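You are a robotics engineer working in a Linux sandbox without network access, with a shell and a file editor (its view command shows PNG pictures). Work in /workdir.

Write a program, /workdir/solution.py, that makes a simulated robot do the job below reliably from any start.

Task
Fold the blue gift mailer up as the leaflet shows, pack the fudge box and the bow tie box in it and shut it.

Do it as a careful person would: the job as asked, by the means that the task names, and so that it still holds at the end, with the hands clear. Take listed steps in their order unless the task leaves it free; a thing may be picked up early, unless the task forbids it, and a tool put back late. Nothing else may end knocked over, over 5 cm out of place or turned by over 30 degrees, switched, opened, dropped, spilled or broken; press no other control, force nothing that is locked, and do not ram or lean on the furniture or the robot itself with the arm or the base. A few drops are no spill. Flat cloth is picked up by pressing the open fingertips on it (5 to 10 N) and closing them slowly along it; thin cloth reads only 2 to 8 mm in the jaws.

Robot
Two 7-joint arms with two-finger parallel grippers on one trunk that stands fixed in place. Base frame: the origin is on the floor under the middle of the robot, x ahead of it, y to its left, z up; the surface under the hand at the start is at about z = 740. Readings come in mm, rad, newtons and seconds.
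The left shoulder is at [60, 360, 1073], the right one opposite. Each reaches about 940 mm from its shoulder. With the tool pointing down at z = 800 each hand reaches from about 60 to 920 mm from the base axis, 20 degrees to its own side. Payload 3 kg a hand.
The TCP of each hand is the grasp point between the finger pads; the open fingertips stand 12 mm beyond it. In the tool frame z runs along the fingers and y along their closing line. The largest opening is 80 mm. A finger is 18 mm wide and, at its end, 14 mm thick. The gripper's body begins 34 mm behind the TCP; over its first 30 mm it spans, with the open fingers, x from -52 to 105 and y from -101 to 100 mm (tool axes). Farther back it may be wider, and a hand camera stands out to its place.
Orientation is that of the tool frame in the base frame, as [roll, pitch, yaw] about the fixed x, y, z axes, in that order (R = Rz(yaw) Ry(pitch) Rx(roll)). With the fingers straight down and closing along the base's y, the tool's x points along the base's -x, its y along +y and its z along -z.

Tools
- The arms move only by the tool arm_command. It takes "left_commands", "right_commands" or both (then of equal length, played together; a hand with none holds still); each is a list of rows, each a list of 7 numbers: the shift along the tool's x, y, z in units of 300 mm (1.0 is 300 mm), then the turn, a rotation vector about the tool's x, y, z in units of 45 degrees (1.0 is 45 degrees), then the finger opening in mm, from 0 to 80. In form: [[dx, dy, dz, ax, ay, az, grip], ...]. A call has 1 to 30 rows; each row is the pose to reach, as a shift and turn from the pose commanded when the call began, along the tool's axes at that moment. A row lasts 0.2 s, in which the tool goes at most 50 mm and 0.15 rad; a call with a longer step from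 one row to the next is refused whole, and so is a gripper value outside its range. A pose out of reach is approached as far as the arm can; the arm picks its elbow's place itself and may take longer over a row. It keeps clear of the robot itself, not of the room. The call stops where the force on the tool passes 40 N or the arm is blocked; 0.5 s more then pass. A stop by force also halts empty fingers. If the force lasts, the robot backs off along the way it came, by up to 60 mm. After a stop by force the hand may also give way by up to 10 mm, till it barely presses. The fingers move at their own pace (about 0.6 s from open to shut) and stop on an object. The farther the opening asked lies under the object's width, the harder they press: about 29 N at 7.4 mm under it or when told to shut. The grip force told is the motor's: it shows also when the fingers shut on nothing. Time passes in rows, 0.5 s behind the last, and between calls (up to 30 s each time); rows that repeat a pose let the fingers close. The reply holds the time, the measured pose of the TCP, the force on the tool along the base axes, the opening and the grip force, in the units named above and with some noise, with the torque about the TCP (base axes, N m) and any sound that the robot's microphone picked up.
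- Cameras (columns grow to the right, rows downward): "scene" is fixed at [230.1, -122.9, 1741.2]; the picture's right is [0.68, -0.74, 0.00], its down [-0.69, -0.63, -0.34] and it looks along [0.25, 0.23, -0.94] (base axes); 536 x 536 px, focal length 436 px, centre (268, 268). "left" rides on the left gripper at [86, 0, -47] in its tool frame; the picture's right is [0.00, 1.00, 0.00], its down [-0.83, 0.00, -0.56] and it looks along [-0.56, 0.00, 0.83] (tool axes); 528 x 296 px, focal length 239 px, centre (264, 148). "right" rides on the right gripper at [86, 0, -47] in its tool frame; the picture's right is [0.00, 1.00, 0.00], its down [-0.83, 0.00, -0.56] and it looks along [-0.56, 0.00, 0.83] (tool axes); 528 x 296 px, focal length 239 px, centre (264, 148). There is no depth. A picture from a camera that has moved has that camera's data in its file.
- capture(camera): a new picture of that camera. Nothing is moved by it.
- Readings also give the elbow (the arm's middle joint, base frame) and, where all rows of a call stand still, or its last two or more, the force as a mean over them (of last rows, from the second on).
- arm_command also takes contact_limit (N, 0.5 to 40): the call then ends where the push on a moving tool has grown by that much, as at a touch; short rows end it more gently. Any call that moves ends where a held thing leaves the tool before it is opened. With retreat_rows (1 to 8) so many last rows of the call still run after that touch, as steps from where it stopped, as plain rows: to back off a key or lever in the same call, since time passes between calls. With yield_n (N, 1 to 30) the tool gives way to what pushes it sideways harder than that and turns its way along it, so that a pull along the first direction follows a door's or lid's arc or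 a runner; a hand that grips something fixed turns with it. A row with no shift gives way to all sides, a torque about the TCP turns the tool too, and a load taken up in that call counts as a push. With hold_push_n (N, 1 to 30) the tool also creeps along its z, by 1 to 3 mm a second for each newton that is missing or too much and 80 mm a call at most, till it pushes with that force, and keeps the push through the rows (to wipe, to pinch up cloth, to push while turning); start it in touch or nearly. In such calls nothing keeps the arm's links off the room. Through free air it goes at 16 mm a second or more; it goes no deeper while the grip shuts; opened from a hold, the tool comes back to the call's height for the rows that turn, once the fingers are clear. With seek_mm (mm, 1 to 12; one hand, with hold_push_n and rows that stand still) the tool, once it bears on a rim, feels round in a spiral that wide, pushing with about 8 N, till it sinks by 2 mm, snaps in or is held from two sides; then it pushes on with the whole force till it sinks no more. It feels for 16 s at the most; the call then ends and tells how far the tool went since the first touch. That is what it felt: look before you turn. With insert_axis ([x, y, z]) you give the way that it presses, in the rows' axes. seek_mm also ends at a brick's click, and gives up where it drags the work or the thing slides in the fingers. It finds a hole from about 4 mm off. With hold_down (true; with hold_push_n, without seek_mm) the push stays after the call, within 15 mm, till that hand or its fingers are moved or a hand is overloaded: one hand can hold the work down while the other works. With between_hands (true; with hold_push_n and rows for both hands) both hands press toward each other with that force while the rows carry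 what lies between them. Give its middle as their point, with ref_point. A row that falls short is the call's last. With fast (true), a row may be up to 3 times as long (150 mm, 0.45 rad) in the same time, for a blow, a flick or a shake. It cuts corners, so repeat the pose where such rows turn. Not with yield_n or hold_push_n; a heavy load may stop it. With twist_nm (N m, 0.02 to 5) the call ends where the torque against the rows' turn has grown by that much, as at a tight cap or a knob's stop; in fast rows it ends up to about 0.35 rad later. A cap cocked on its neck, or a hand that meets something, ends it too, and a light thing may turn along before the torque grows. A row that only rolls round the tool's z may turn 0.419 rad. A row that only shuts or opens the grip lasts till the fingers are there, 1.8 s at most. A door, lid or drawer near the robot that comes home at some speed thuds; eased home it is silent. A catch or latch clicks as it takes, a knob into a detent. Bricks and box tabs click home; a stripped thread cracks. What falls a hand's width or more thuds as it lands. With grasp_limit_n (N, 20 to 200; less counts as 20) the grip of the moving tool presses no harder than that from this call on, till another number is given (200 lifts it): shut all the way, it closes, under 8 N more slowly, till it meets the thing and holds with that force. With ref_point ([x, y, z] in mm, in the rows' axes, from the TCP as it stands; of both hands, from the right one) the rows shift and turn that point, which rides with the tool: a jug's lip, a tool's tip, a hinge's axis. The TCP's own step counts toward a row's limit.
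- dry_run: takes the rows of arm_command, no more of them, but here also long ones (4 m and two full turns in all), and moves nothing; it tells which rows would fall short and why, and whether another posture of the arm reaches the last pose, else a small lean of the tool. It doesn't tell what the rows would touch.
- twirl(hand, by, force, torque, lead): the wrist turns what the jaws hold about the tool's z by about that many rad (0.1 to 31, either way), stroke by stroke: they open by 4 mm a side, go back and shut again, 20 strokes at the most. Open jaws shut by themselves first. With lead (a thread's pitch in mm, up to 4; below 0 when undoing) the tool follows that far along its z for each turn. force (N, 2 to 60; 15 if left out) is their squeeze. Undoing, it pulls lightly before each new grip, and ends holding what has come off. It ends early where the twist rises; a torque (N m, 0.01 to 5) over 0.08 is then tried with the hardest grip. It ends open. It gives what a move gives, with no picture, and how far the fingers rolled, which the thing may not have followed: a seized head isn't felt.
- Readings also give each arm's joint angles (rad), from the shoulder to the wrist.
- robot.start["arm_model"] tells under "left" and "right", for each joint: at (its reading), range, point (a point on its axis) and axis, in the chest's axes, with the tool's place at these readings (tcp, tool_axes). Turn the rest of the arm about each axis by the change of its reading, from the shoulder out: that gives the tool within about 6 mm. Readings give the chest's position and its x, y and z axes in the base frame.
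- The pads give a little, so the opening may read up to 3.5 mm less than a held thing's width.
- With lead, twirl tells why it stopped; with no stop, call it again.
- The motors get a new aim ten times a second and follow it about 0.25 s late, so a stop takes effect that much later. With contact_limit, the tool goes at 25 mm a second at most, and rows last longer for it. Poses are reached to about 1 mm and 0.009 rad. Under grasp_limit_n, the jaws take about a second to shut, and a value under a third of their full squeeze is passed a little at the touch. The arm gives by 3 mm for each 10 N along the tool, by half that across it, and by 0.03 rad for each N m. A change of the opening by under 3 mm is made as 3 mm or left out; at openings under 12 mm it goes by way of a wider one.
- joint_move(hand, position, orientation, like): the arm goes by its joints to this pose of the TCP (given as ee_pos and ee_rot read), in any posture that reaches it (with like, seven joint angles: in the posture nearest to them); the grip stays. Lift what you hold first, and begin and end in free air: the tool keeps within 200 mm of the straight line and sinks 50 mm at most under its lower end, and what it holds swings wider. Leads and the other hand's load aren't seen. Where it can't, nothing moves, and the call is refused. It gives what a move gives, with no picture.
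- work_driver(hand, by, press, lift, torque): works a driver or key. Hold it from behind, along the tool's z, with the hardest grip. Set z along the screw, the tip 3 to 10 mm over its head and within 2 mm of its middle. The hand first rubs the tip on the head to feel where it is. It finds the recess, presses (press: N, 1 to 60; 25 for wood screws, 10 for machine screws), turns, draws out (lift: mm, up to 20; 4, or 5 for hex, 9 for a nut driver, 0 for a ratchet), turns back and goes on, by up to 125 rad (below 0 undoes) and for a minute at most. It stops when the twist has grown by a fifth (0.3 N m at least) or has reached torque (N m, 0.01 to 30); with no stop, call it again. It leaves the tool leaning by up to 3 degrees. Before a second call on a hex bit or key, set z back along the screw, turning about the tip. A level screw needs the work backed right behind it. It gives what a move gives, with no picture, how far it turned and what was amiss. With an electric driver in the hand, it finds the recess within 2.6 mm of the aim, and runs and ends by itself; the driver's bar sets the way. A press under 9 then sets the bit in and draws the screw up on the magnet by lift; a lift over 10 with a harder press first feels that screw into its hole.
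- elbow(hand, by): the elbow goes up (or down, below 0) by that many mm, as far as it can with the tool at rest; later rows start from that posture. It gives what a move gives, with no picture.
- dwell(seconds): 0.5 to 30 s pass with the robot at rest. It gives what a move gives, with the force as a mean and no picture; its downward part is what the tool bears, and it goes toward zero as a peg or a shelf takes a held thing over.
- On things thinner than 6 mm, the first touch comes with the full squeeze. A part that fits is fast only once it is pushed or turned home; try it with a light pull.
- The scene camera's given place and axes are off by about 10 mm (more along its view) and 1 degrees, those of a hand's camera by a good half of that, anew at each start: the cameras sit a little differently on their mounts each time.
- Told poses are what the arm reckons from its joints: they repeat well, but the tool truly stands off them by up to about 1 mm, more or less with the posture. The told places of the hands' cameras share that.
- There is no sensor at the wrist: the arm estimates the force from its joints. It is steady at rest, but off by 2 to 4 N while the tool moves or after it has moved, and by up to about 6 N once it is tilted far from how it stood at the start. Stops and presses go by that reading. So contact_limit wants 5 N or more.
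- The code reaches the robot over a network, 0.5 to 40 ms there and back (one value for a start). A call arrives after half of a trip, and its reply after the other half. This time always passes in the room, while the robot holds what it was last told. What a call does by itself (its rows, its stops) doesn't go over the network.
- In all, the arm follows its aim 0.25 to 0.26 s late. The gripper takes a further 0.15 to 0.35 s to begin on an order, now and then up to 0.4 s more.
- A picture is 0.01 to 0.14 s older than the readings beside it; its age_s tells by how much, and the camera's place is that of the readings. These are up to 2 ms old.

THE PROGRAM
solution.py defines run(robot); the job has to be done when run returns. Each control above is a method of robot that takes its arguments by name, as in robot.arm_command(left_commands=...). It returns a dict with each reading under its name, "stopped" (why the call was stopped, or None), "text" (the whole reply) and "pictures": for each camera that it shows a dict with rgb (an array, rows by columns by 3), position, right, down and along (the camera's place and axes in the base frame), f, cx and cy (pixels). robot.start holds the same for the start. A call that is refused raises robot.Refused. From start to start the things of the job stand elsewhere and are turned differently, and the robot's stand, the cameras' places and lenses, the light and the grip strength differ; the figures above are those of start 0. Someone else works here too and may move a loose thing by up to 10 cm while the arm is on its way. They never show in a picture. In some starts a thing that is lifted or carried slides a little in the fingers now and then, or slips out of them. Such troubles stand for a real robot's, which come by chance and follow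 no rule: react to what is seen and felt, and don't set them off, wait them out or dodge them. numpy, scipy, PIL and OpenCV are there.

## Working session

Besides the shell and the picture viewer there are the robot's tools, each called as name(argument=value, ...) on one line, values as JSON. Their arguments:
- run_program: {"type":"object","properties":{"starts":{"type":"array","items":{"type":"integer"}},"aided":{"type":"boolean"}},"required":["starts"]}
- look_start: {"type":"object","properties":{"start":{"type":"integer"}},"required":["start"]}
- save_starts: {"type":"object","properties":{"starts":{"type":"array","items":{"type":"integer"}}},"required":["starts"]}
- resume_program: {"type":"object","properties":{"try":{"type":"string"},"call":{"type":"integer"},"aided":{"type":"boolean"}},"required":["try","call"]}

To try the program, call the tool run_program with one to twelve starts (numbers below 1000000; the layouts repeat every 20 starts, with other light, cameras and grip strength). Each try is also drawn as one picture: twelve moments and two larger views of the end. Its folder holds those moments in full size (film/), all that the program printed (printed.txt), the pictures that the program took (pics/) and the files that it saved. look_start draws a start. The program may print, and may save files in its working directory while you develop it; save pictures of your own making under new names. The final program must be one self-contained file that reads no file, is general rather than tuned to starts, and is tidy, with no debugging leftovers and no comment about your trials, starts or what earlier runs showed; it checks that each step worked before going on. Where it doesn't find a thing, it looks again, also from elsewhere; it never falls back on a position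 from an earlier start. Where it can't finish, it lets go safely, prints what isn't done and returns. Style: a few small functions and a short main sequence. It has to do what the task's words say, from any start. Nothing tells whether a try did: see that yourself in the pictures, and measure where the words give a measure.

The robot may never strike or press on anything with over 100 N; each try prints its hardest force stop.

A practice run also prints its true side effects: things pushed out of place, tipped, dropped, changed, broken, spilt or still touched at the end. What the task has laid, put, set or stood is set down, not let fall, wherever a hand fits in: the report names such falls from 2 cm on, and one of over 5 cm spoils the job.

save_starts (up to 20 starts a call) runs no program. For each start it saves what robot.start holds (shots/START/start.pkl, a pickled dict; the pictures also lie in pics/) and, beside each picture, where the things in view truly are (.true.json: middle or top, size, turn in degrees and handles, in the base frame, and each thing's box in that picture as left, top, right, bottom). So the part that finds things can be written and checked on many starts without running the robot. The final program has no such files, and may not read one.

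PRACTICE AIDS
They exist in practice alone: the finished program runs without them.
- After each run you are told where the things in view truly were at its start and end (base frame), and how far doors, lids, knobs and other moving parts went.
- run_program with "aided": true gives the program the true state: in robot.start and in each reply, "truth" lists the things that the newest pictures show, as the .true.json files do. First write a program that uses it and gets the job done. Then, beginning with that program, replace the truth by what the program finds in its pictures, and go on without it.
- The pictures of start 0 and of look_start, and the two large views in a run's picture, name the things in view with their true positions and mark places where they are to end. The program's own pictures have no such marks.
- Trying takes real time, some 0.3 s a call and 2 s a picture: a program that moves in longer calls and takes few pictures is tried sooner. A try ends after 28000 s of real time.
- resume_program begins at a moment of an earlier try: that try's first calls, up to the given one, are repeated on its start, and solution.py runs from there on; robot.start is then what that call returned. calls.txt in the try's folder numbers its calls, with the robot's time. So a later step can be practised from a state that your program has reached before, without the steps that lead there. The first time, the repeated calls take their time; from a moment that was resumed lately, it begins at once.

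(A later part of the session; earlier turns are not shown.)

```bash
cd /workdir && cat final/f.py && cat final/dev.py
```

```text
# ---------------------------------------------------------------- wings and flap

LID_HINGE = np.array([57.0, 0.0, 64.4])


def toward(angle):
    """The direction that leans that far from upright toward the front."""
    cos, sin = cs(angle)
    return np.array([-sin, 0.0, cos])


def on_lid(lid, radius):
    return LID_HINGE + radius * toward(lid) + HALF_CARD * toward(lid - 90)


def fold_wing(job, hand):
    hold_front(job, OTHER[hand], 88.5, y=24, lean=8)
    job.look([hand])
    arms, poke = job.arms, poker(job, hand)

    def wing(angle):
        inward, out = behind_tab(angle, np.interp(angle, (50, 120), (40, 30)))
        return poke(59 - inward, LID_Y + out, 116)

    arms.approach(hand, [poke(78, 175, 125), poke(78, 122, 116)])
    arms.go(hand, [wing(a) for a in range(0, 151, 10)], speed=8)
    arms.wait(2 * SET_SECONDS)
    arms.go(hand, [wing(110), wing(80), poke(25, 175, 125)], speed=30)
    job.stage(hand)
    job.release(OTHER[hand], 40)


def fold_flap(job):
    """Pinch the flap and fold it while bending the lid back, out of the way for packing."""
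    pin_rim(job, 'left')
    arms, mailer = job.arms, job.look(['right'])

    def flap(lid, fold, radius=19, grip=0):
        point = LID_HINGE - 22 * Y + LID * toward(lid) + radius * toward(lid + fold)
        return mailer.pose(point, tool(90, -lid - fold), grip)

    arms.go('right', [flap(-1, 0, 85, 50)])
    arms.approach('right', [flap(-1, 0, grip=50)], speed=20)
    pinch(job, 'right')
    arms.go('right', [flap(*angles) for angles in ((-8, 0), (-16, 0), (-24, 5), (-30, 15), (-36, 30), (-45, 45),
                                                  (-55, 60), (-65, 75), (-75, 90), (-95, 110), (-114, 117))],
            speed=8, rate=0.06)
    arms.wait(SET_SECONDS)
    arms.grip('right', 30)
    arms.go('right', [flap(-90, 95, 40, 60), flap(-68, 72, 85, 60)], speed=20)
    arms.shift('right', 50 * Z)
    job.release('left')


# ---------------------------------------------------------------- packing and shutting

def pack(job, box, level):
    """Lay a box lengthwise in the tray, as low as the palm can go over the walls."""
    for hand in HANDS:
        job.stage(hand)
    tips = max(12 - level, 5)
    hand = pick_up(job, box, tips)
    arms, s = job.arms, SIDE[hand]
    taken = arms.aim[hand]

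    def at(y, z, lean=-4):
        return job.mailer.pose((PACK_X, y * s, z), tool(-90 * s, lean), taken.grip)

    job.look([OTHER[hand]])
    job.stage(OTHER[hand])
    way = [at(220, 30, 0), at(170, 95), at(0, 95)]
    arms.go(hand, way, speed=18, rate=0.1, carrying=True)
    if lower(job, hand, at(0, max(level + tips + 2, 27))) > 20:
        put_down(job, hand, way[::-1] + [taken])
        raise Stuck(f'the {box.name} does not go into the tray')
    arms.grip(hand, box.width + 6)
    arms.shift(hand, 40 * Z, speed=10)
    arms.shift(hand, 170 * Z)


def packed(job, box, level):
    """Whether the box's top shows inside the tray."""
    inside = job.mailer.world(np.mgrid[-50:51:5, -80:81:5, 0:1].reshape(3, -1).T + (level + box.height) * Z)
    seen = [view.at(view.masks[box.colour], view.project(inside, job.mounts[view.camera])) for view in job.views]
    return sorted(25 * spots.sum() for spots in seen)[-2] > 0.25 * box.length * box.width


def lower_lid(job):
    """Push the lid forward from behind until its wings are well inside."""
    pin_rim(job, 'left')
    arms, mailer = job.arms, job.look(['right'])

    def behind(lid, off=(0, 0, 0)):
        lean = np.interp(lid, (0, 60), (20, 0))
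        point = on_lid(lid, 94) if lid > -lean else on_lid(lid, LID) - 15 * toward(-lean)
        return mailer.pose(point - 10 * Y + off, tool(0, lean), 80, (9, 0, 0))

    start = mailer.angles['lid']
    arms.approach('right', [behind(start, (20, -120, 130)), behind(start, (40, 0, 100)), behind(start, (24, 0, 0))])
    arms.go('right', [behind(a) for a in np.linspace(start, 78, 16)], speed=10)
    arms.wait(3)
    arms.go('right', [behind(a) for a in (60, 45, 30)] + [behind(30, (0, 0, 70))], speed=25)
    job.release('left')


def shut_lid(job):
    """Cup the lid's front edge to tuck the flap in behind the front wall, then press the lid home."""
    pin_rim(job, 'left')
    arms, mailer = job.arms, job.look(['right'])

    def cup(lid, fold, up=0, grip=48):
        front = LID_HINGE + LID * toward(lid) + 30 * toward(lid + fold) + HALF_CARD * toward(lid + fold - 90)
        depth = (on_lid(lid, 0) - front) @ toward(lid - 90)
        lean = lid - np.degrees(np.arccos(depth / grip))
        return mailer.finger(front - 18 * Y + up * Z, tool(90, -lean), grip, -X)

    lid, fold = min(mailer.angles['lid'], 48), mailer.angles['flap']
    arms.approach('right', [cup(lid, fold, 50), cup(lid, fold, 6)])
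    arms.go('right', [cup(*angles) for angles in ((50, 80), (52, 100), (54, 117), (61, 116), (68, 111))],
            speed=5, rate=0.05)
    arms.go('right', [mailer.finger(on_lid(lid, 72) - 18 * Y, tool(90, -lean), 60, X)
                      for lid, lean in ((74, 10), (82, 2), (87, -4), (91.5, -4))], speed=4, rate=0.05)
    arms.wait(SET_SECONDS)
    arms.shift('right', 120 * Z, speed=20)
    job.release('left')


# ---------------------------------------------------------------- the job

Step = namedtuple('Step', 'name action args folds tolerance check', defaults=((), {}, 14, None))


def side_folds(side):
    folds = {f'{side} {part}': 89 for part in ('wall', 'rim', 'liner', 'front ear', 'back ear')}
    return {**folds, 'front': 88, 'back': 88}


STEPS = [
    Step('lay the blank straight', make_room, check=on_bench),
    Step('crease the front and back walls', crease_walls, (), {'front': 18, 'back': 28, 'right wing': 16}, 10),
    Step('fold the back wall up', raise_back, (), {'back': 76}),
    Step('fold the front wall up', raise_front, (), {'front': 81}),
    Step('fold the right ears in', fold_ears, ('right',), {'right front ear': 84, 'right back ear': 81, 'back': 66}),
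    Step('fold the left ears in', fold_ears, ('left',), {'left front ear': 84, 'left back ear': 81, 'back': 65}),
    Step('crease the sides', crease_sides, (), {'left liner': 13, 'right liner': 13}, 6),
    Step('straighten the back wall', straighten_back, (), {'back': 77}, 6),
    Step('fold and lock the right side', fold_first_side, (), side_folds('right')),
    Step('fold and lock the left side', fold_second_side, (), side_folds('left')),
    Step('fold the left wing', fold_wing, ('left',), {'left wing': 91}),
    Step('fold the right wing', fold_wing, ('right',), {'right wing': 91}),
    Step('fold the flap', fold_flap, (), {'lid': -68, 'flap': 64}),
    Step('pack the fudge box', pack, (FUDGE, 3), check=packed),
    Step('pack the bow tie box', pack, (BOW_TIE, 3 + FUDGE.height), check=packed),
    Step('lower the lid', lower_lid, (), {'lid': 34}),
    Step('shut the lid', shut_lid, (), {'lid': 90, 'flap': 89}),
]


def worked(job, step):
    if step.check:
        return step.check(job, *step.args)
    return all(abs(job.mailer.angles[name] - angle) < step.tolerance for name, angle in step.folds.items())


def clear_hands(job):
    """Let go of whatever the hands hold and take them up, as far as that can be done."""
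    for hand in reversed(HANDS):
        try:
            job.arms.sync(hand)
            job.arms.let_go(hand, min(job.arms.pose(hand).grip + 15, 80))
            if job.bench:
                job.stage(hand)
        except (Stuck, job.robot.Refused) as why:
            print(f'The {hand} hand is hindered: {why}')


def carry_out(job, step):
    """Do a step and look at the result, up to four times."""
    for _ in range(4):
        try:
            step.action(job, *step.args)
        except (Stuck, job.robot.Refused) as why:
            print(f'Trouble while trying to {step.name}: {why}')
            clear_hands(job)
        job.look(folds=step.folds)
        if worked(job, step):
            return
    raise Stuck(f'could not {step.name}')


def run(robot):
    job, steps = Job(robot), list(STEPS)
    try:
        job.survey()
        job.bench = choose_bench(job)
        while steps:
            carry_out(job, steps[0])
            steps.pop(0)
        print('The mailer is folded, packed and shut.')
    except (Stuck, robot.Refused) as why:
        clear_hands(job)
        print(f'Stopped: {why}. Not done: ' + ', '.join(step.name for step in steps) + '.')


# ---- development tail
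import pickle, sys
_L = open('log.txt', 'w'); _T = {}; _N = [0]
def L(*a): print(*a, file=_L, flush=True)
_NAMES = {'front wall': 'front', 'back wall': 'back', 'lid': 'lid', 'tuck flap': 'flap'}
for _s in HANDS:
    _NAMES.update({f'{_s} {a}': f'{_s} {b}' for a, b in (('front ear',) * 2, ('back ear',) * 2, ('lid wing', 'wing'), ('outer wall', 'wall'), ('wall top', 'rim'), ('inner wall', 'liner'))})
def _sh(n): w = n.split(); return n[:2] if len(w) == 1 else w[0][0].upper() + (w[1][0] + 'e' if len(w) == 3 else w[1][:2])
class _R:
    def __init__(s, r): s.r = r; s.start = r.start; s.Refused = r.Refused; s.n = CALL0
    def __getattr__(s, k):
        def f(**kw):
            out = getattr(s.r, k)(**kw); s.n += 1
            if k == 'capture': _T.update({t['name'].replace('blue gift mailer ', ''): t for t in out.get('truth', [])})
            else:
                fr = sys._getframe(1); who = []
                while fr and fr.f_code.co_name not in ('carry_out', 'run'):
                    if fr.f_code.co_name not in ('send', 'move', 'go'): who.append(f'{fr.f_code.co_name}:{fr.f_lineno}')
                    fr = fr.f_back
                L('  #', s.n, '<'.join(who[:3]), ' '.join(f"{h[0]}{np.round(out[h + '_force']).astype(int).tolist()}w{out[h + '_width']:.1f}g{out[h + '_grasp_force']:.0f}z{out[h + '_ee_pos'][2] - 752:.1f}" for h in HANDS), out.get('heard') or '', (out['stopped'] or '')[:90])
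                if PEEK and any(w.split(':')[0] in PEEK for w in who):
                    _T.clear(); [s.capture(camera=c) for c in PEEK_CAMS]; L('  peek', _truth())
            return out
        return f
def _truth():
    m = _T.get('blue gift mailer')
    return (f"{m['centre'][:2]} {m['yaw'] + 90:.0f} t{m['tilt']} " if m else '') + ' '.join(f"{_sh(_NAMES[n])}={t['now']:.0f}" for n, t in sorted(_T.items()) if 'now' in t and abs(t['now']) > 1.5)
_cap, _loc, _fit, _carry = Job.capture, Job.locate, fit_mailer, carry_out
_U = []
def fit_mailer(*a, **k): r = _fit(*a, **k); _U.append(round(float(r[2]), 2)); return r
def _capture(s, *c): _T.clear(); return _cap(s, *c)
def _locate(s, folds):
    prior = (s.mailer.place, dict(s.mailer.angles)); _U.clear(); ok = _loc(s, folds); m = _T.get('blue gift mailer'); A = s.mailer.angles
    if m: L(' look', s.robot.n, _U, 'err', np.round(s.mailer.place - np.r_[m['centre'][:2], m['yaw'] + 90], 1).tolist(), _truth(), '| off:', ' '.join(f"{_sh(_NAMES[n])}{A[_NAMES[n]] - t['now']:+.0f}" for n, t in sorted(_T.items()) if 'now' in t and abs(A[_NAMES[n]] - t['now']) > 3))
    else: L(' look', s.robot.n, _U, np.round(s.mailer.place, 1).tolist(), ' '.join(f'{_sh(n)}={a:.0f}' for n, a in A.items() if abs(a - prior[1][n]) > 2.5 or n in folds))
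    pickle.dump(dict(pics={v.camera: v.picture for v in s.views} if KEEP else None, prior=prior, folds=folds, truth=dict(_T), mounts=s.mounts, place=s.mailer.place, angles=A, bench=s.bench and s.bench.place, models=s.arms.models), open(f'look{s.robot.n:04d}.pkl', 'wb'))
    return ok
Job.capture, Job.locate = _capture, _locate
_over = overhang
def overhang(job, hand, box): r = _over(job, hand, box); L(' overhang', box.name, r - box.length / 2); return r
_clear = clear_hands
class _End(BaseException): pass
def clear_hands(job):
    L('TROUBLE', str(sys.exc_info()[1])[:200]); job.capture('scene', 'left', 'right'); L('  ', _truth())
    if HALT: raise _End()
    _clear(job)
_worked = worked
def worked(job, step):
    ok = _worked(job, step); L('STEP', STEPS.index(step), step.name, 'ok' if ok else 'FAILED', 'call', job.robot.n, 't', round(job.arms.reply['clock']))
    if HALT and not ok: print('failed', step.name); raise _End()
    return ok
def run(robot):
    robot = _R(robot)
    if STATE:
        robot.start = dict(robot.dwell(seconds=.5), arm_model=STATE['models'])
    job = Job(robot)
    try:
        if STATE:
            job.mounts = {k: np.array(v) for k, v in STATE['mounts'].items()}; job.mailer = Mailer(STATE['place'], STATE['angles']); job.bench = Frame(*STATE['bench'])
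            if EXP:
                def peek(*c): _T.clear(); [robot.capture(camera=k) for k in c or ('scene', 'left', 'right')]; L(' look', robot.n, _truth())
                exec(EXP, dict(globals(), job=job, arms=job.arms, peek=peek)); return
            job.look()
        else:
            job.survey(); job.bench = choose_bench(job); L('survey', _U, 'bench', job.bench.place.round(), {k: v.round(1).tolist() for k, v in job.mounts.items()}); job.locate({})
        for step in STEPS[FIRST:LAST]: _carry(job, step)
        print('done')
    except _End: pass
    except (Stuck, robot.Refused) as why:
        print('Stopped:', why); L('STOPPED', why)
        if not HALT: _clear(job)
```

```bash
cd /workdir && cat final/b.py final/d.py
```

```text
# ---------------------------------------------------------------- arms

def arm_points(model, angles):
    """The tool's place and axes and a point of each joint, from the chest."""
    R, t, points = np.eye(3), np.zeros(3), []
    for at, point, axis, angle in zip(model['at'], model['point'], model['axis'], angles):
        points.append(R @ point + t)
        Q = R @ turn(axis, np.degrees(angle - at))
        R, t = Q, t + (R - Q) @ point
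    return R @ model['tcp'] + t, R @ np.transpose(model['tool_axes']), points


def arm_angles(model, side, p, R, swivel):
    """Joint angles for a pose, with the elbow swung outward from straight up by the swivel."""
    low, high = np.transpose(model['range']) + [[0.1], [-0.1]]
    low[5] = 0.2
    low[:2], high[0] = ((-2.7, 0.05), 2.7) if swivel > 20 else ((-1.4, -1.5), 1.4)

    def miss(angles):
        tcp, axes, points = arm_points(model, angles)
        along, elbow = points[4] - points[0], points[3] - points[0]
        along = along / np.linalg.norm(along)
        up = Z - along * along[2]
        swung = np.arctan2(side * elbow @ np.cross(up, along), elbow @ up)
        return np.r_[(tcp - p) / 50, 3 * rotvec(axes.T @ R), swung - np.radians(swivel)]

    guesses = [[-swivel / 70, 0.3 + swivel / 100, swivel / 50, 2.2, wrist, 0.9, roll]
               for wrist in (-1.3, 1.3) for roll in (-2, 0.5)]
    return min((least_squares(miss, guess, bounds=(low, high), max_nfev=30) for guess in guesses),
               key=lambda fit: fit.cost).x


class Arms:
    """Moves the hands through poses in the base frame."""

    def __init__(self, robot):
        self.robot, self.reply = robot, robot.start
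        self.models = robot.start['arm_model']
        self.aim = {hand: self.pose(hand) for hand in HANDS}
        self.clicks = 0

    def pose(self, hand):
        R = Rotation.from_euler('xyz', self.reply[f'{hand}_ee_rot']).as_matrix()
        return Pose(np.array(self.reply[f'{hand}_ee_pos']), R, np.clip(self.reply[f'{hand}_width'], 0, 80))

    def load(self, hand):
        return self.reply[f'{hand}_force'][2]

    def sync(self, *hands):
        for hand in hands:
            self.aim[hand] = self.pose(hand)._replace(grip=self.aim[hand].grip)

    def send(self, rows, **options):
        """Play up to 30 poses a hand in one call."""
        for hand, poses in rows.items():
            p, R, _ = self.aim[hand]
            options[f'{hand}_commands'] = [
                np.r_[(row.p - p) @ R / 300, rotvec(R.T @ row.R) / np.radians(45), row.grip].tolist()
                for row in poses]
        self.reply = self.robot.arm_command(**options)
        self.clicks += str(self.reply.get('heard')).count('click')
        for hand, poses in rows.items():
            self.aim[hand] = poses[-1]
        if self.reply['stopped']:
            self.sync(*HANDS)

    def rows(self, paths, speed, rate):
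        """The paths cut into rows of at most that length and turn (rad), in step with each other."""
        rows = {hand: [self.aim[hand]] for hand in paths}
        for goals in zip(*paths.values()):
            legs = [(rows[hand], rows[hand][-1], goal) for hand, goal in zip(paths, goals)]
            count = int(np.ceil(max(max(1, np.linalg.norm(b.p - a.p) / speed,
                                        np.linalg.norm(rotvec(a.R.T @ b.R)) / rate)
                                    for _, a, b in legs) - 1e-6))
            for poses, a, b in legs:
                poses += [Pose(a.p + k * (b.p - a.p), a.R @ turn(rotvec(a.R.T @ b.R), np.degrees(k)), b.grip)
                          for k in np.arange(1, count + 1) / count]
        return {hand: poses[1:] for hand, poses in rows.items()}

    def lags(self, hand):
        now, aim = self.pose(hand), self.aim[hand]
        return np.linalg.norm(now.p - aim.p) > 14 or np.linalg.norm(rotvec(now.R.T @ aim.R)) > 0.09

    def move(self, paths, speed=45, rate=0.14, hold=0, carrying=False):
        """Move one hand or both along their poses, and stay at the last for some rows.

        Card that slides off the pads ends a call like a dropped load, so such a stop only
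        counts while carrying.
        """
        rows = {hand: poses + poses[-1:] * hold for hand, poses in self.rows(paths, speed, rate).items()}
        while any(rows.values()):
            self.send({hand: poses[:30] for hand, poses in rows.items()})
            stop = self.reply['stopped']
            slid = re.search(r'row (\d+).*left the tool', stop or '')
            if stop and (carrying or not slid):
                raise Stuck(stop)
            if any(map(self.lags, rows)):
                raise Stuck('a hand fell short of its aim')
            rows = {hand: poses[max(int(slid[1]) - 1, 1) if slid else 30:] for hand, poses in rows.items()}

    def go(self, hand, poses, **pace):
        self.move({hand: poses}, **pace)

    def approach(self, hand, poses, speed=30):
        """Move through free air, so that the next move starts from where the hand truly is."""
        self.go(hand, poses, speed=speed)
        self.sync(hand)

    def shift(self, hand, by, **pace):
        self.go(hand, [self.aim[hand]._replace(p=self.aim[hand].p + by)], **pace)

    def grip(self, hand, opening):
        """Set the fingers and tell the opening they reach."""
        self.send({hand: [self.aim[hand]._replace(grip=opening)] * 4})
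        return self.pose(hand).grip

    def bear(self, hand, force, zero, step=6.0):
        """Sink until the hand presses down with that force."""
        lowest = self.aim[hand].p[2] - 20
        while (missing := force - (self.load(hand) - zero)) > 2:
            if self.aim[hand].p[2] < lowest:
                raise Stuck('nothing bears the hand')
            self.shift(hand, -np.clip(0.35 * missing, 1, step) * Z, speed=2.5, hold=1)

    def push(self, hand, force, grip, rocks):
        """Press with the palm while rocking through those angles."""
        p, R, _ = self.aim[hand]
        self.send({hand: [Pose(p, R @ turn(Y, angle), grip) for angle in rocks]},
                  hold_push_n=force, ref_point=[0, 0, -34])
        self.sync(hand)

    def wait(self, seconds):
        self.reply = self.robot.dwell(seconds=seconds)

    def posture(self, hand, pose, swivel):
        """Go to a place in free air and take up the pose there with a chosen elbow."""
        self.go(hand, [pose._replace(R=self.aim[hand].R)])
        angles = arm_angles(self.models[hand], SIDE[hand], pose.p - self.reply['chest position'], pose.R, swivel)
        self.reply = self.robot.joint_move(hand=hand, position=pose.p.tolist(), like=angles.tolist(),
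                                           orientation=Rotation.from_matrix(pose.R).as_euler('xyz').tolist())
        self.sync(hand)

    def bend_wrist(self, hand):
        """Lower the elbow if the wrist is nearly straight, where it would follow poorly."""
        if self.reply[f'{hand}_joint angles'][5] < 0.7:
            self.reply = self.robot.elbow(hand=hand, by=-120.0)
            self.sync(hand)

    def let_go(self, hand, opening=0, back=110):
        """Take the load off, open the fingers at least that far and draw the hand back."""
        self.shift(hand, 3 * Z, speed=3)
        if opening > self.aim[hand].grip:
            self.grip(hand, opening)
        self.shift(hand, 12 * Z, speed=5)
        self.shift(hand, -back * self.aim[hand].R[:, 2], speed=25)
        self.sync(hand)


# ---------------------------------------------------------------- looking

class Job:
    """The arms, the cameras and what is known of the mailer."""

    def __init__(self, robot):
        self.robot, self.arms = robot, Arms(robot)
        self.mounts = {camera: np.zeros(6) for camera in MOUNT_ERROR}
        self.views, self.mailer, self.bench = [], None, None

    def capture(self, *cameras):
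        self.views = [View(camera, self.robot.capture(camera=camera)['pictures'][camera]) for camera in cameras]
        return self.views

    def overlook(self, centre, hands, spin=50):
        """Aim the hands' cameras at a place from above."""
        spot, x = Frame(*centre[:2]), np.interp(spin, (0, 50, 100), (-100, -70, 20))
        self.arms.move({hand: [spot.pose((x, 150 * SIDE[hand], 255), tool(-spin * SIDE[hand]), 80)]
                        for hand in hands}, hold=1)
        self.arms.sync(*hands)

    def survey(self):
        """Find the flat blank and calibrate the cameras on it from several sides."""
        self.views = [View(*item) for item in self.robot.start['pictures'].items()]
        for _ in range(4):
            centre = search_mailer(self.views, {}, self.mounts).samples().mean(0)
            views = []
            for spin in (0, 100, 50):
                self.overlook(centre, HANDS, spin)
                views += self.capture(*HANDS)
            self.views = views[-2:] + self.capture('scene')
            guess = search_mailer(self.views, {}, self.mounts)
            mailer, mounts, misfit = fit_mailer(views + self.views[-1:], guess, {}, self.mounts, calibrate=True)
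            if misfit < 0.08:
                self.mailer, self.mounts = mailer, mounts
                return
        raise Stuck('the flat mailer is not to be seen')

    def locate(self, folds):
        """Fit the mailer to the newest pictures, with and without the folds just tried."""
        slack = {**{name: 3 if abs(angle) > 3 else 0.5 for name, angle in self.mailer.angles.items()},
                 **dict.fromkeys(folds, 12)}
        guesses = [Mailer(self.mailer.place, {**self.mailer.angles, **folds})] + [self.mailer] * bool(folds)
        fits = [fit_mailer(self.views, guess, slack, self.mounts) for guess in guesses]
        if min(fit[2] for fit in fits) > 0.15:
            fits += [fit_mailer(self.views, search_mailer(self.views, guess.angles, self.mounts), slack, self.mounts)
                     for guess in guesses]
        mailer, _, misfit = min(fits, key=lambda fit: fit[2])
        if misfit < 0.3:
            self.mailer = mailer
        return misfit < 0.3

    def look(self, hands=HANDS, folds=None):
        """See anew how the mailer lies, from other sides too if need be."""
        for spin in (50, 90, 20):
            self.overlook(self.mailer.samples().mean(0), hands, spin)
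            self.capture('scene', *hands)
            if self.locate(folds or {}):
                return self.mailer
        raise Stuck('the mailer is not to be seen as it should be')

    def find(self, box):
        """Where a box stands: in the newest pictures, or else from further out on either side."""
        lookouts = [(hand, self.bench.world((x, y * SIDE[hand], 0))) for x, y in ((0, 380), (80, 220))
                    for hand in HANDS]
        while (spot := spot_box(self.views, self.mounts, box)) is None:
            if not lookouts:
                raise Stuck(f'the {box.name} is not to be seen')
            hand, place = lookouts.pop(0)
            self.arms.go(hand, [Frame(*place[:2]).pose((-80, 0, 270), tool(), 80)], hold=1)
            self.capture('scene', hand)
        return spot

    def stage(self, hand, R=tool(), swivel=55, x=-20):
        """Take a hand beside the mailer and turn it there for what comes next."""
        self.arms.posture(hand, self.bench.pose((x, 290 * SIDE[hand], 210), R, self.arms.aim[hand].grip), swivel)

    def release(self, hand, opening=0):
        self.arms.let_go(hand, opening)
        self.stage(hand)


# ---------------------------------------------------------------- holding

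def pin(job, hand, point, R, grip, force, edge=9, above=105):
    """Press the mailer down at a point, with an edge of the fingertips."""
    def at(height):
        return job.mailer.pose(point + height * Z, R, grip, (edge, 0, 0))

    job.arms.go(hand, [at(above)], speed=35)
    job.arms.bend_wrist(hand)
    job.arms.approach(hand, [at(11)])
    zero = job.arms.load(hand)
    job.arms.go(hand, [at(-3)], speed=3.5)
    job.arms.bear(hand, force, zero)


def pin_from_left(job, x, y, grip, force):
    R = tool(-90, lean_y=23)
    job.stage('left', R, 65, x / 2)
    pin(job, 'left', (x, y, 3), R, grip, force)


def pin_rim(job, hand):
    """Hold the tray down by the top of a side wall, clear of the lid's way."""
    s = SIDE[hand]
    R = tool(90 * s, lean_y=75 * s)
    job.stage(hand, R, 0)
    job.arms.go(hand, [job.mailer.pose((-2, 150 * s, 105), R, 70)], speed=30)
    pin(job, hand, (-2, 90.3 * s, 66), R, 70, 22, edge=-9, above=14)


def pinch(job, hand):
    if not 1.5 < job.arms.grip(hand, 0) < 6:
        raise Stuck('the fingers did not close on the card')


def hold_card(job, hand, way, force):
    """Come down over the edge of an upright panel, pinch it and press it down."""
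    job.arms.go(hand, way[:-1])
    job.arms.approach(hand, way[-1:], speed=20)
    pinch(job, hand)
    job.arms.bear(hand, force, job.arms.load(hand), step=3)


def hold_front(job, hand, angle, y=40, lean=28):
    s, (cos, sin) = SIDE[hand], cs(angle)
    R = turn(Y, angle - 90) @ tool(-90 * s, lean_y=lean * s)
    job.stage(hand, R, 55 + lean / 2)
    hold_card(job, hand, [job.mailer.pose((-FLOOR_X - 43 * cos, y * s, HALF_CARD + 43 * sin), R, 50, (0, 0, back))
                          for back in (100, 0)], 9)


def hold_flap(job, hand, angle):
    s, (cos, sin) = SIDE[hand], cs(angle)
    R = tool(-90 * s, lean_y=25 * s)
    job.stage(hand, R, 55, 60)
    way = [job.mailer.pose((FLOOR_X + 207 * cos, 35 * s, HALF_CARD + 207 * sin), turn(Y, 90 - angle) @ R, 60,
                           (0, 0, back)) for back in (58, 0)]
    hold_card(job, hand, [job.mailer.pose((70, 190 * s, 290), R, 60)] + way, 10)


def drop_flap(job, hand):
    job.arms.let_go(hand, 50, back=58)
    job.arms.go(hand, [job.mailer.pose((70, 200 * SIDE[hand], 290), tool(-90 * SIDE[hand]), 50)])
    job.stage(hand)


# ---------------------------------------------------------------- making room

def choose_bench(job):
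    """The place to fold at: square to the robot and near it, or turned to the right arm if far off."""
    mat = [border for view in job.views for border in patches(view, job.mounts[view.camera], 'mat', 0)
           if cv2.contourArea(border) > 1500]
    x = job.mailer.place[0]
    x = max(np.clip(x, 425, 450), min(border[:, 0].min() for border in mat) + 60 if mat else x)
    far = np.clip((x - 450) / 85, 0, 1.2)
    return Frame(x, -65 * far, -14 * far)


def way_to_bench(job):
    return [Mailer(place) for place in np.linspace(job.mailer.place, job.bench.place, 9)]


def lower(job, hand, pose):
    """Go down to a pose or until something is touched, and tell how far above it the hand is."""
    speed = max((job.arms.aim[hand].p[2] - pose.p[2]) / 25, 1.5)
    job.arms.send(job.arms.rows({hand: [pose]}, speed, 0.14), contact_limit=8)
    job.arms.sync(hand)
    return job.arms.aim[hand].p[2] - pose.p[2]


def overhang(job, hand, box):
    """How far the box between the fingers sticks out toward the hand's camera."""
    view, (p, R, _) = job.capture(hand)[0], job.arms.pose(hand)
    reach = np.arange(-20, 82, 2)
    spots = np.array([[(*(p + R @ (x, y, 0))[:2], TABLE) for y in range(-18, 19, 3)] for x in reach])
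    covered = view.at(view.masks[box.colour], view.project(spots, job.mounts[hand])).mean(1) > 0.3
    return reach[covered].max(initial=-20)


def pick_up(job, box, tips):
    """Take a box across its width, with the fingertips that high, and tell which hand has it."""
    spot = job.find(box)
    hand = 'left' if job.bench.local(spot.origin)[1] > 0 else 'right'

    def over(height, aside=0):
        middle = -60 * SIDE[hand] - spot.place[2]
        return spot.pose((0, 0, height), tool(180 * round(middle / 180)), 80, (-aside, 0, 0))

    for _ in range(4):
        job.arms.go(hand, [over(250, 35), over(150, 35)], hold=1)
        job.capture('scene', hand)
        before, spot = spot, job.find(box)
        if np.linalg.norm(spot.origin - before.origin) < 25:
            break
    else:
        raise Stuck(f'the {box.name} does not stay in one place')
    job.arms.approach(hand, [over(110), over(box.height + 10)])
    if lower(job, hand, over(tips)) > 4:
        raise Stuck(f'the fingers came down on the {box.name}')
    if abs(job.arms.grip(hand, box.width - 6) - box.width + 1) > 3.5:
        raise Stuck(f'the fingers did not close on the {box.name}')
    if abs(overhang(job, hand, box) - box.length / 2) > 16:
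        raise Stuck(f'the fingers are not at the middle of the {box.name}')
    job.arms.shift(hand, LIFT * Z, speed=8, carrying=True)
    return hand


def put_down(job, hand, way):
    """Carry the box along a way that ends just over the table, and set it down there."""
    job.arms.go(hand, way, speed=20, rate=0.1, carrying=True)
    lower(job, hand, way[-1]._replace(p=way[-1].p - (LIFT + 1) * Z))
    job.arms.grip(hand, 80)
    job.arms.shift(hand, 150 * Z)


def set_aside(job, box):
    """Move a box outward if it is in the way of the blank or of the hands."""
    spot = job.find(box)
    s = np.sign(job.bench.local(spot.origin)[1])
    swept = [s * corners[:, 1] + 15 for mailer in way_to_bench(job) for corners in mailer.faces()]
    worked = s * job.bench.world([(x, s * WORK_ROOM, 0) for x in (-100, 100)])[:, 1]
    limit = np.concatenate(swept + [worked]).max()
    if s * spot.origin[1] - np.abs(spot.R[1, :2]) @ (box.length, box.width) / 2 < limit:
        hand = pick_up(job, box, 5)
        park = Frame(job.bench.origin[0] + 20, s * (limit + box.width / 2 + 12))
        put_down(job, hand, [park.pose((0, 0, 6 + LIFT), tool(), job.arms.aim[hand].grip)])
        job.look()


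def slide_blank(job):
    """Take the blank between the hands by its front ears and slide it to the bench."""
    arms, start, table = job.arms, job.mailer, dict.fromkeys(HANDS, 0.0)

    def both(frames, y, z, **pace):
        arms.move({hand: [frame.pose((-80, y * s, table[hand] + z), tool(-90 * s, lean_y=-3 * s), 3, (-9, 0, 0))
                          for frame in frames] for hand, s in SIDE.items()}, **pace)

    both([start], 152, 130, hold=1)
    job.capture('scene', *HANDS)
    if not job.locate({}) or np.abs(job.mailer.place - start.place).max() > 5:
        raise Stuck('the mailer has moved')
    both([start], 152, 12, speed=25)
    arms.sync(*HANDS)
    both([start], 152, 3, speed=3)
    both([start], 152, 0, speed=0.5)
    table.update({hand: arms.pose(hand).p[2] - arms.aim[hand].p[2] for hand in HANDS})
    both([start], 152, 0.4)
    both([start], 137.3, 0.4, speed=2.5)
    both([start], 137.3, 2.5, speed=2)
    both(way_to_bench(job), 137.3, 2.5, speed=8, rate=0.04)
    both([job.bench], 137.3, 1.5)
    both([job.bench], 150, 1.5, speed=3)
    both([job.bench], 155, 120)


def on_bench(job):
    return (np.abs(job.mailer.place - job.bench.place) < (12, 15, 3)).all()


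def make_room(job):
    for hand in HANDS:
        job.stage(hand)
    for box in (FUDGE, BOW_TIE):
        set_aside(job, box)
    if not on_bench(job):
        slide_blank(job)
```

```bash
cd /workdir && cat sub.py && cat hm.py && cat build.py && ls runs | tail -15 && python3 lg.py 099_start35 -v 313 360 | cut -c1-220 | head -70
```

```text
def sub(f,*pairs):
    p=f'/workdir/final/{f}.py'; s=open(p).read()
    for a,b in zip(pairs[::2],pairs[1::2]):
        assert s.count(a)==1,(s.count(a),a); s=s.replace(a,b)
    open(p,'w').write(s)
import sys,re,glob
for f in sorted(sum((glob.glob(f'/workdir/runs/{r}*/log.txt') for r in sys.argv[1:]),[])):
    o=[]
    for l in open(f):
        m=re.search(r'# \d+ (push|clamp_wall)',l)
        if m:
            w=[x for x in re.findall(r'([lr])\[.*?\]w([\d.]+)g\d+z([\d.]+)',l) if float(x[2])<36]
            if w: o.append(f"{w[0][0] if m[1][0]=='c' else ''}{float(w[0][1]):.0f}/{float(w[0][2]):.0f}"+'*'*l.count('click'))
    print(f.split('/')[-2],*o)
"""build.py [key=value ...] : FIRST LAST HALT KEEP PEEK PEEK_CAMS FROM=run:call ; 'final' builds without the tail"""
import sys,pickle,glob,numpy as np,py_compile
src=''.join(open(f'/workdir/final/{p}.py').read() for p in 'abcdef')
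if 'final' not in sys.argv:
    o=dict(FIRST=0,LAST=99,HALT=1,KEEP=1,PEEK=(),PEEK_CAMS=('scene',),STATE=None,CALL0=0,EXP='')
    for a in sys.argv[1:]:
        k,v=a.split('=')
        if k=='FROM':
            r,c=v.split(':'); d=pickle.load(open(glob.glob(f'/workdir/runs/{r}*/look{int(c):04d}.pkl')[0],'rb')); o['CALL0']=int(c)
            o['STATE']=dict(mounts={k:v.tolist() for k,v in d['mounts'].items()},place=d['place'].tolist(),angles={k:float(v) for k,v in d['angles'].items()},bench=d['bench'].tolist(),models=d['models'])
        elif k=='EXP': o[k]=open(v).read()
        else: o[k]=tuple(v.split(',')) if k.startswith('PEEK') else int(v)
    src+='\n'+'; '.join(f'{k}={v!r}' for k,v in o.items())+open('/workdir/final/dev.py').read()
open('/workdir/solution.py','w').write(src); py_compile.compile('/workdir/solution.py',doraise=True)
094_start27
094_start28
094_start43
095_start21
096_start21
097_start28
098_start28
099_start21
099_start30
099_start31
099_start33
099_start34
099_start35
100_start35
101_start33
look 313 [0.0,0.1] err [0.3,-0.5,-0.0] [452.0,0.0] 1 t0 Lbe=81 Lfe=85 Lli=13 Rbe=90 Rfe=90 Rli=91 Rwi=15 Rwa=90 Rri=88 | off: Lbe+5
STEP 8 fold and lock the right side ok call 313 t 543
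# 314 posture:289<stage:559<hold_front:612 l[0,0,0]w79.8g0z255.3 r[0,0,-1]w80.1g0z207.7
# 315 posture:291<stage:559<hold_front:612 l[-1,0,-1]w79.8g0z255.3 r[0,0,-2]w80.1g0z208.9
# 316 hold_card:603<hold_front:613<fold_second_side:1034 l[1,-1,0]w79.8g0z255.5 r[0,-1,-2]w50.1g0z130.1
# 317 approach:258<hold_card:604<hold_front:613 l[1,0,1]w79.8g0z255.4 r[0,-1,0]w50.1g0z40.9
# 318 grip:266<pinch:597<hold_card:605 l[1,1,1]w79.8g0z255.4 r[0,0,0]w2.8g20z41.0
# 319 shift:262<bear:275<hold_card:606 l[1,1,1]w79.8g0z255.4 r[0,-1,6]w2.8g20z41.0
# 320 shift:262<bear:275<hold_card:606 l[1,1,1]w79.8g0z255.4 r[0,0,9]w2.8g20z41.0
# 321 overlook:501<look:539<raise_side:943 l[1,1,1]w79.8g0z254.8 r[-1,0,9]w2.8g20z41.0
look 323 [0.0] err [0.9,-0.4,-0.1] [452.0,0.0] 1 t0 ba=88 fr=89 Lbe=81 Lfe=85 Rbe=90 Rli=91 Rwi=15 Rwa=90 Rri=88 | off: Lbe+5
# 324 posture:289<stage:559<raise_side:946 l[-1,1,-2]w79.8g0z210.4 r[0,-2,8]w2.8g20z41.0
# 325 posture:291<stage:559<raise_side:946 l[-1,1,0]w79.8g0z210.0 r[0,1,8]w2.8g20z41.0
# 326 raise_side:947<fold_second_side:1035 l[1,0,2]w79.8g0z107.8 r[0,-1,8]w2.8g20z41.0
# 327 approach:258<raise_side:948<fold_second_side:1035 l[2,-1,0]w79.8g0z26.3 r[0,-1,8]w2.8g20z41.0
# 328 raise_side:949<fold_second_side:1035 l[1,3,-1]w80.1g0z113.4 r[-1,-2,8]w2.8g20z41.0
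# 329 raise_side:949<fold_second_side:1035 l[0,6,1]w80.1g0z111.0 r[-1,-3,9]w2.8g20z41.0
# 330 wait:285<raise_side:950<fold_second_side:1035 l[0,5,1]w80.1g0z111.1 r[-1,-3,8]w2.8g20z41.0
# 331 raise_side:951<fold_second_side:1035 l[1,2,-1]w79.8g0z159.7 r[0,0,8]w2.8g20z41.0
# 332 overlook:501<look:539<raise_side:952 l[1,2,-1]w79.8g0z255.8 r[0,0,8]w2.8g20z41.0
look 334 [0.0,0.13] err [1.3,0.8,-0.3] [452.0,-1.0] 1 t0 ba=88 fr=88 Lbe=84 Lfe=85 Lli=15 Lwa=48 Rli=91 Rwi=15 Rwa=90 Rri=88 | off:
# 335 posture:289<stage:559<roll_liner:976 l[1,0,-1]w79.8g0z209.4 r[0,-1,9]w2.8g20z41.0
# 336 posture:291<stage:559<roll_liner:976 l[-1,1,-1]w79.8g0z210.1 r[0,-1,9]w2.8g20z41.0
# 337 approach:258<roll_liner:978<fold_second_side:1036 l[0,0,0]w51.8g0z65.6 r[0,-1,8]w2.8g20z41.0
# 338 roll_liner:979<fold_second_side:1036 l[4,1,2]w79.8g0z75.2 r[0,-1,8]w2.8g20z40.9
# 339 roll_liner:980<fold_second_side:1036 l[1,3,1]w55.4g0z59.1 r[0,-1,8]w2.8g20z40.9
# 340 roll_liner:984<fold_second_side:1036 l[2,2,2]w40.9g1z45.4 r[0,-1,8]w2.8g20z40.9
# 341 roll_liner:984<fold_second_side:1036 l[2,0,1]w29.1g2z32.6 r[0,-2,9]w2.8g20z40.9
# 342 roll_liner:984<fold_second_side:1036 l[0,-3,9]w21.3g9z30.6 r[1,0,8]w2.8g20z40.9
# 343 roll_liner:985<fold_second_side:1036 l[-1,-7,3]w20.4g10z31.3 r[2,3,8]w2.8g20z40.8
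# 344 clamp_wall:994<roll_liner:986<fold_second_side:1036 l[-1,-8,11]w20.2g19z31.3 r[2,3,8]w2.8g20z40.8
# 345 clamp_wall:997<roll_liner:986<fold_second_side:1036 l[-3,-4,9]w18.8g16z30.0 r[2,3,8]w2.8g20z40.8
# 346 clamp_wall:997<roll_liner:986<fold_second_side:1036 l[0,-2,6]w16.0g20z29.0 r[2,4,8]w2.8g20z40.8
# 347 clamp_wall:997<roll_liner:986<fold_second_side:1036 l[1,2,6]w11.8g11z27.4 r[1,2,8]w2.8g20z40.8
# 348 push:280<press_home:1004<fold_second_side:1037 l[-1,4,26]w11.5g12z22.0 r[2,2,8]w2.8g21z40.8
# 349 push:280<press_home:1005<fold_second_side:1037 l[-2,5,23]w11.8g5z21.9 r[1,2,8]w2.8g20z40.7
# 350 push:280<press_home:1004<fold_second_side:1037 l[-2,7,27]w11.5g11z22.0 r[1,2,8]w2.8g20z40.7
# 351 push:280<press_home:1005<fold_second_side:1037 l[-1,6,23]w11.8g3z21.9 r[2,2,7]w2.8g20z40.7
# 352 push:280<press_home:1004<fold_second_side:1037 l[-2,5,23]w11.2g11z22.0 r[1,1,7]w2.8g20z40.7
# 353 push:280<press_home:1005<fold_second_side:1037 l[-1,6,25]w11.5g3z21.9 r[1,2,8]w2.8g20z40.7
# 354 push:280<press_home:1004<fold_second_side:1037 l[-1,8,26]w10.9g11z22.2 r[1,1,8]w2.8g20z40.7
# 355 push:280<press_home:1005<fold_second_side:1037 l[-3,8,26]w11.2g3z22.1 r[1,1,8]w2.8g20z40.7
# 356 push:280<press_home:1004<fold_second_side:1037 l[-1,5,25]w10.9g11z22.2 r[1,0,7]w2.8g20z40.6
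# 357 push:280<press_home:1005<fold_second_side:1037 l[1,7,26]w11.2g2z22.1 r[1,1,7]w2.8g20z40.6
TROUBLE the tabs did not click
[452.0,0.0] 1 t0 ba=88 fr=88 Lbe=90 Lfe=90 Lli=108 Lwa=90 Lri=69 Rfe=90 Rli=91 Rwi=15 Rwa=90 Rri=88
```

```bash
cd /workdir && python3 hm.py 09 | cut -c1-260
```

```text
090_start6
091_start6
092_start0 r11/29 10/21** 10/21 20/21 l11/26 10/21** 11/20 20/20
092_start17 r11/27 10/21** 11/20 20/20 l20/30 l10/28 10/19** 10/19 20/19
092_start23
092_start26 r14/30 r10/27 10/20** 11/20 20/20 l20/31 l18/30 l10/29 10/20** 11/20 19/20
093_start23
094_start21 r9/28 9/23 11/22 9/22 11/20** 20/20 l6/26 6/13 10/13 8/13 10/13 6/13 10/13 6/13 10/13 6/13 10/13 l6/26 6/13 10/13 6/13 10/13 7/13 10/13 6/13 10/13 8/13 10/13 l6/26 6/13 9/13 6/13 10/13 6/13 9/13 6/13 10/13 7/13 11/13 l6/25 6/13 10/13 7/13 10/13 7/1
094_start22 r10/26 9/21** 11/20 20/20 l19/31 l10/30** 10/20 11/20 10/20 11/20 9/20 11/20 10/20 11/20 9/20 10/20
094_start25 r10/27 9/21 11/20** 20/20 l10/26 10/21** 11/20 20/20
094_start27 r10/29 10/20** 11/20 20/20 l20/31 l17/30 l10/29 10/20** 11/20 20/20
094_start28 r11/28 9/21** 11/20 20/20
094_start43 r16/28 r10/26 10/20** 11/20 20/20 l11/26 10/21** 11/20 20/20
095_start21
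096_start21
097_start28 r9/26 9/21 11/20** 20/20 l20/31 l15/30 l9/29** 9/20 11/20 20/20
098_start28
099_start21 r9/27 9/22 11/20** 20/20 l19/32 l16/31 l9/30** 9/19 11/19 20/19
099_start30 r9/26 9/20** 10/20 19/20 l19/31 l9/31 9/20** 10/20 19/20
099_start31 r9/28 10/20** 11/20 20/20 l20/31 l16/30 l10/28** 10/20 11/20 20/20
099_start33 r9/27 10/21** 11/20 20/20 l19/32 l10/30 10/20** 11/20 20/20
099_start34 r9/26 10/20** 11/20 20/20 l19/31 l10/30** 10/20 11/20 20/20
099_start35 r11/28 10/21** 11/20 20/20 l20/31 l19/30 l16/29 l12/27 12/22 12/22 12/22 12/22 11/22 12/22 11/22 11/22 11/22 11/22
## Context 4
try 035: far holder can't hold the floor down in roll, and system compliance ~1.3mm/N => overshoot 5 too small. -> holder on FLOOR, overshoot ~9.
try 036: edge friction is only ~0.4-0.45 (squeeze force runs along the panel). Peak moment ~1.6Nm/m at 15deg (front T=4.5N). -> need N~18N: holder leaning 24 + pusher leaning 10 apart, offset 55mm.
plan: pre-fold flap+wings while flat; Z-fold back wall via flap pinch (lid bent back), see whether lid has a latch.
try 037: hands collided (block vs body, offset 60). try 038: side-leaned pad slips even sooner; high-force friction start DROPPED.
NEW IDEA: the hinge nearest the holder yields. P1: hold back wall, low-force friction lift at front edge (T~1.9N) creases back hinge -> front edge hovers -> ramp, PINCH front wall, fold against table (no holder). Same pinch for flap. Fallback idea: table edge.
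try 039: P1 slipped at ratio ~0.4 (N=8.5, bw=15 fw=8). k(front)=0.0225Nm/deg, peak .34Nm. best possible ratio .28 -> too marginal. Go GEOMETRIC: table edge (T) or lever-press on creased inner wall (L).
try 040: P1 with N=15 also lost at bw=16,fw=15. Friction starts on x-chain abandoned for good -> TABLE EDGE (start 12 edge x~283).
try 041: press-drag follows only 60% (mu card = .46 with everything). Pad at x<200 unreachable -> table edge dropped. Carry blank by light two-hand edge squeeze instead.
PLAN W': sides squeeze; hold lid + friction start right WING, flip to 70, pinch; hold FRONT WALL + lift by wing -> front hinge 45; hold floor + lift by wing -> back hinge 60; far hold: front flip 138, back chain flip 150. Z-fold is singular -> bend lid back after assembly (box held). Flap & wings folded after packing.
```

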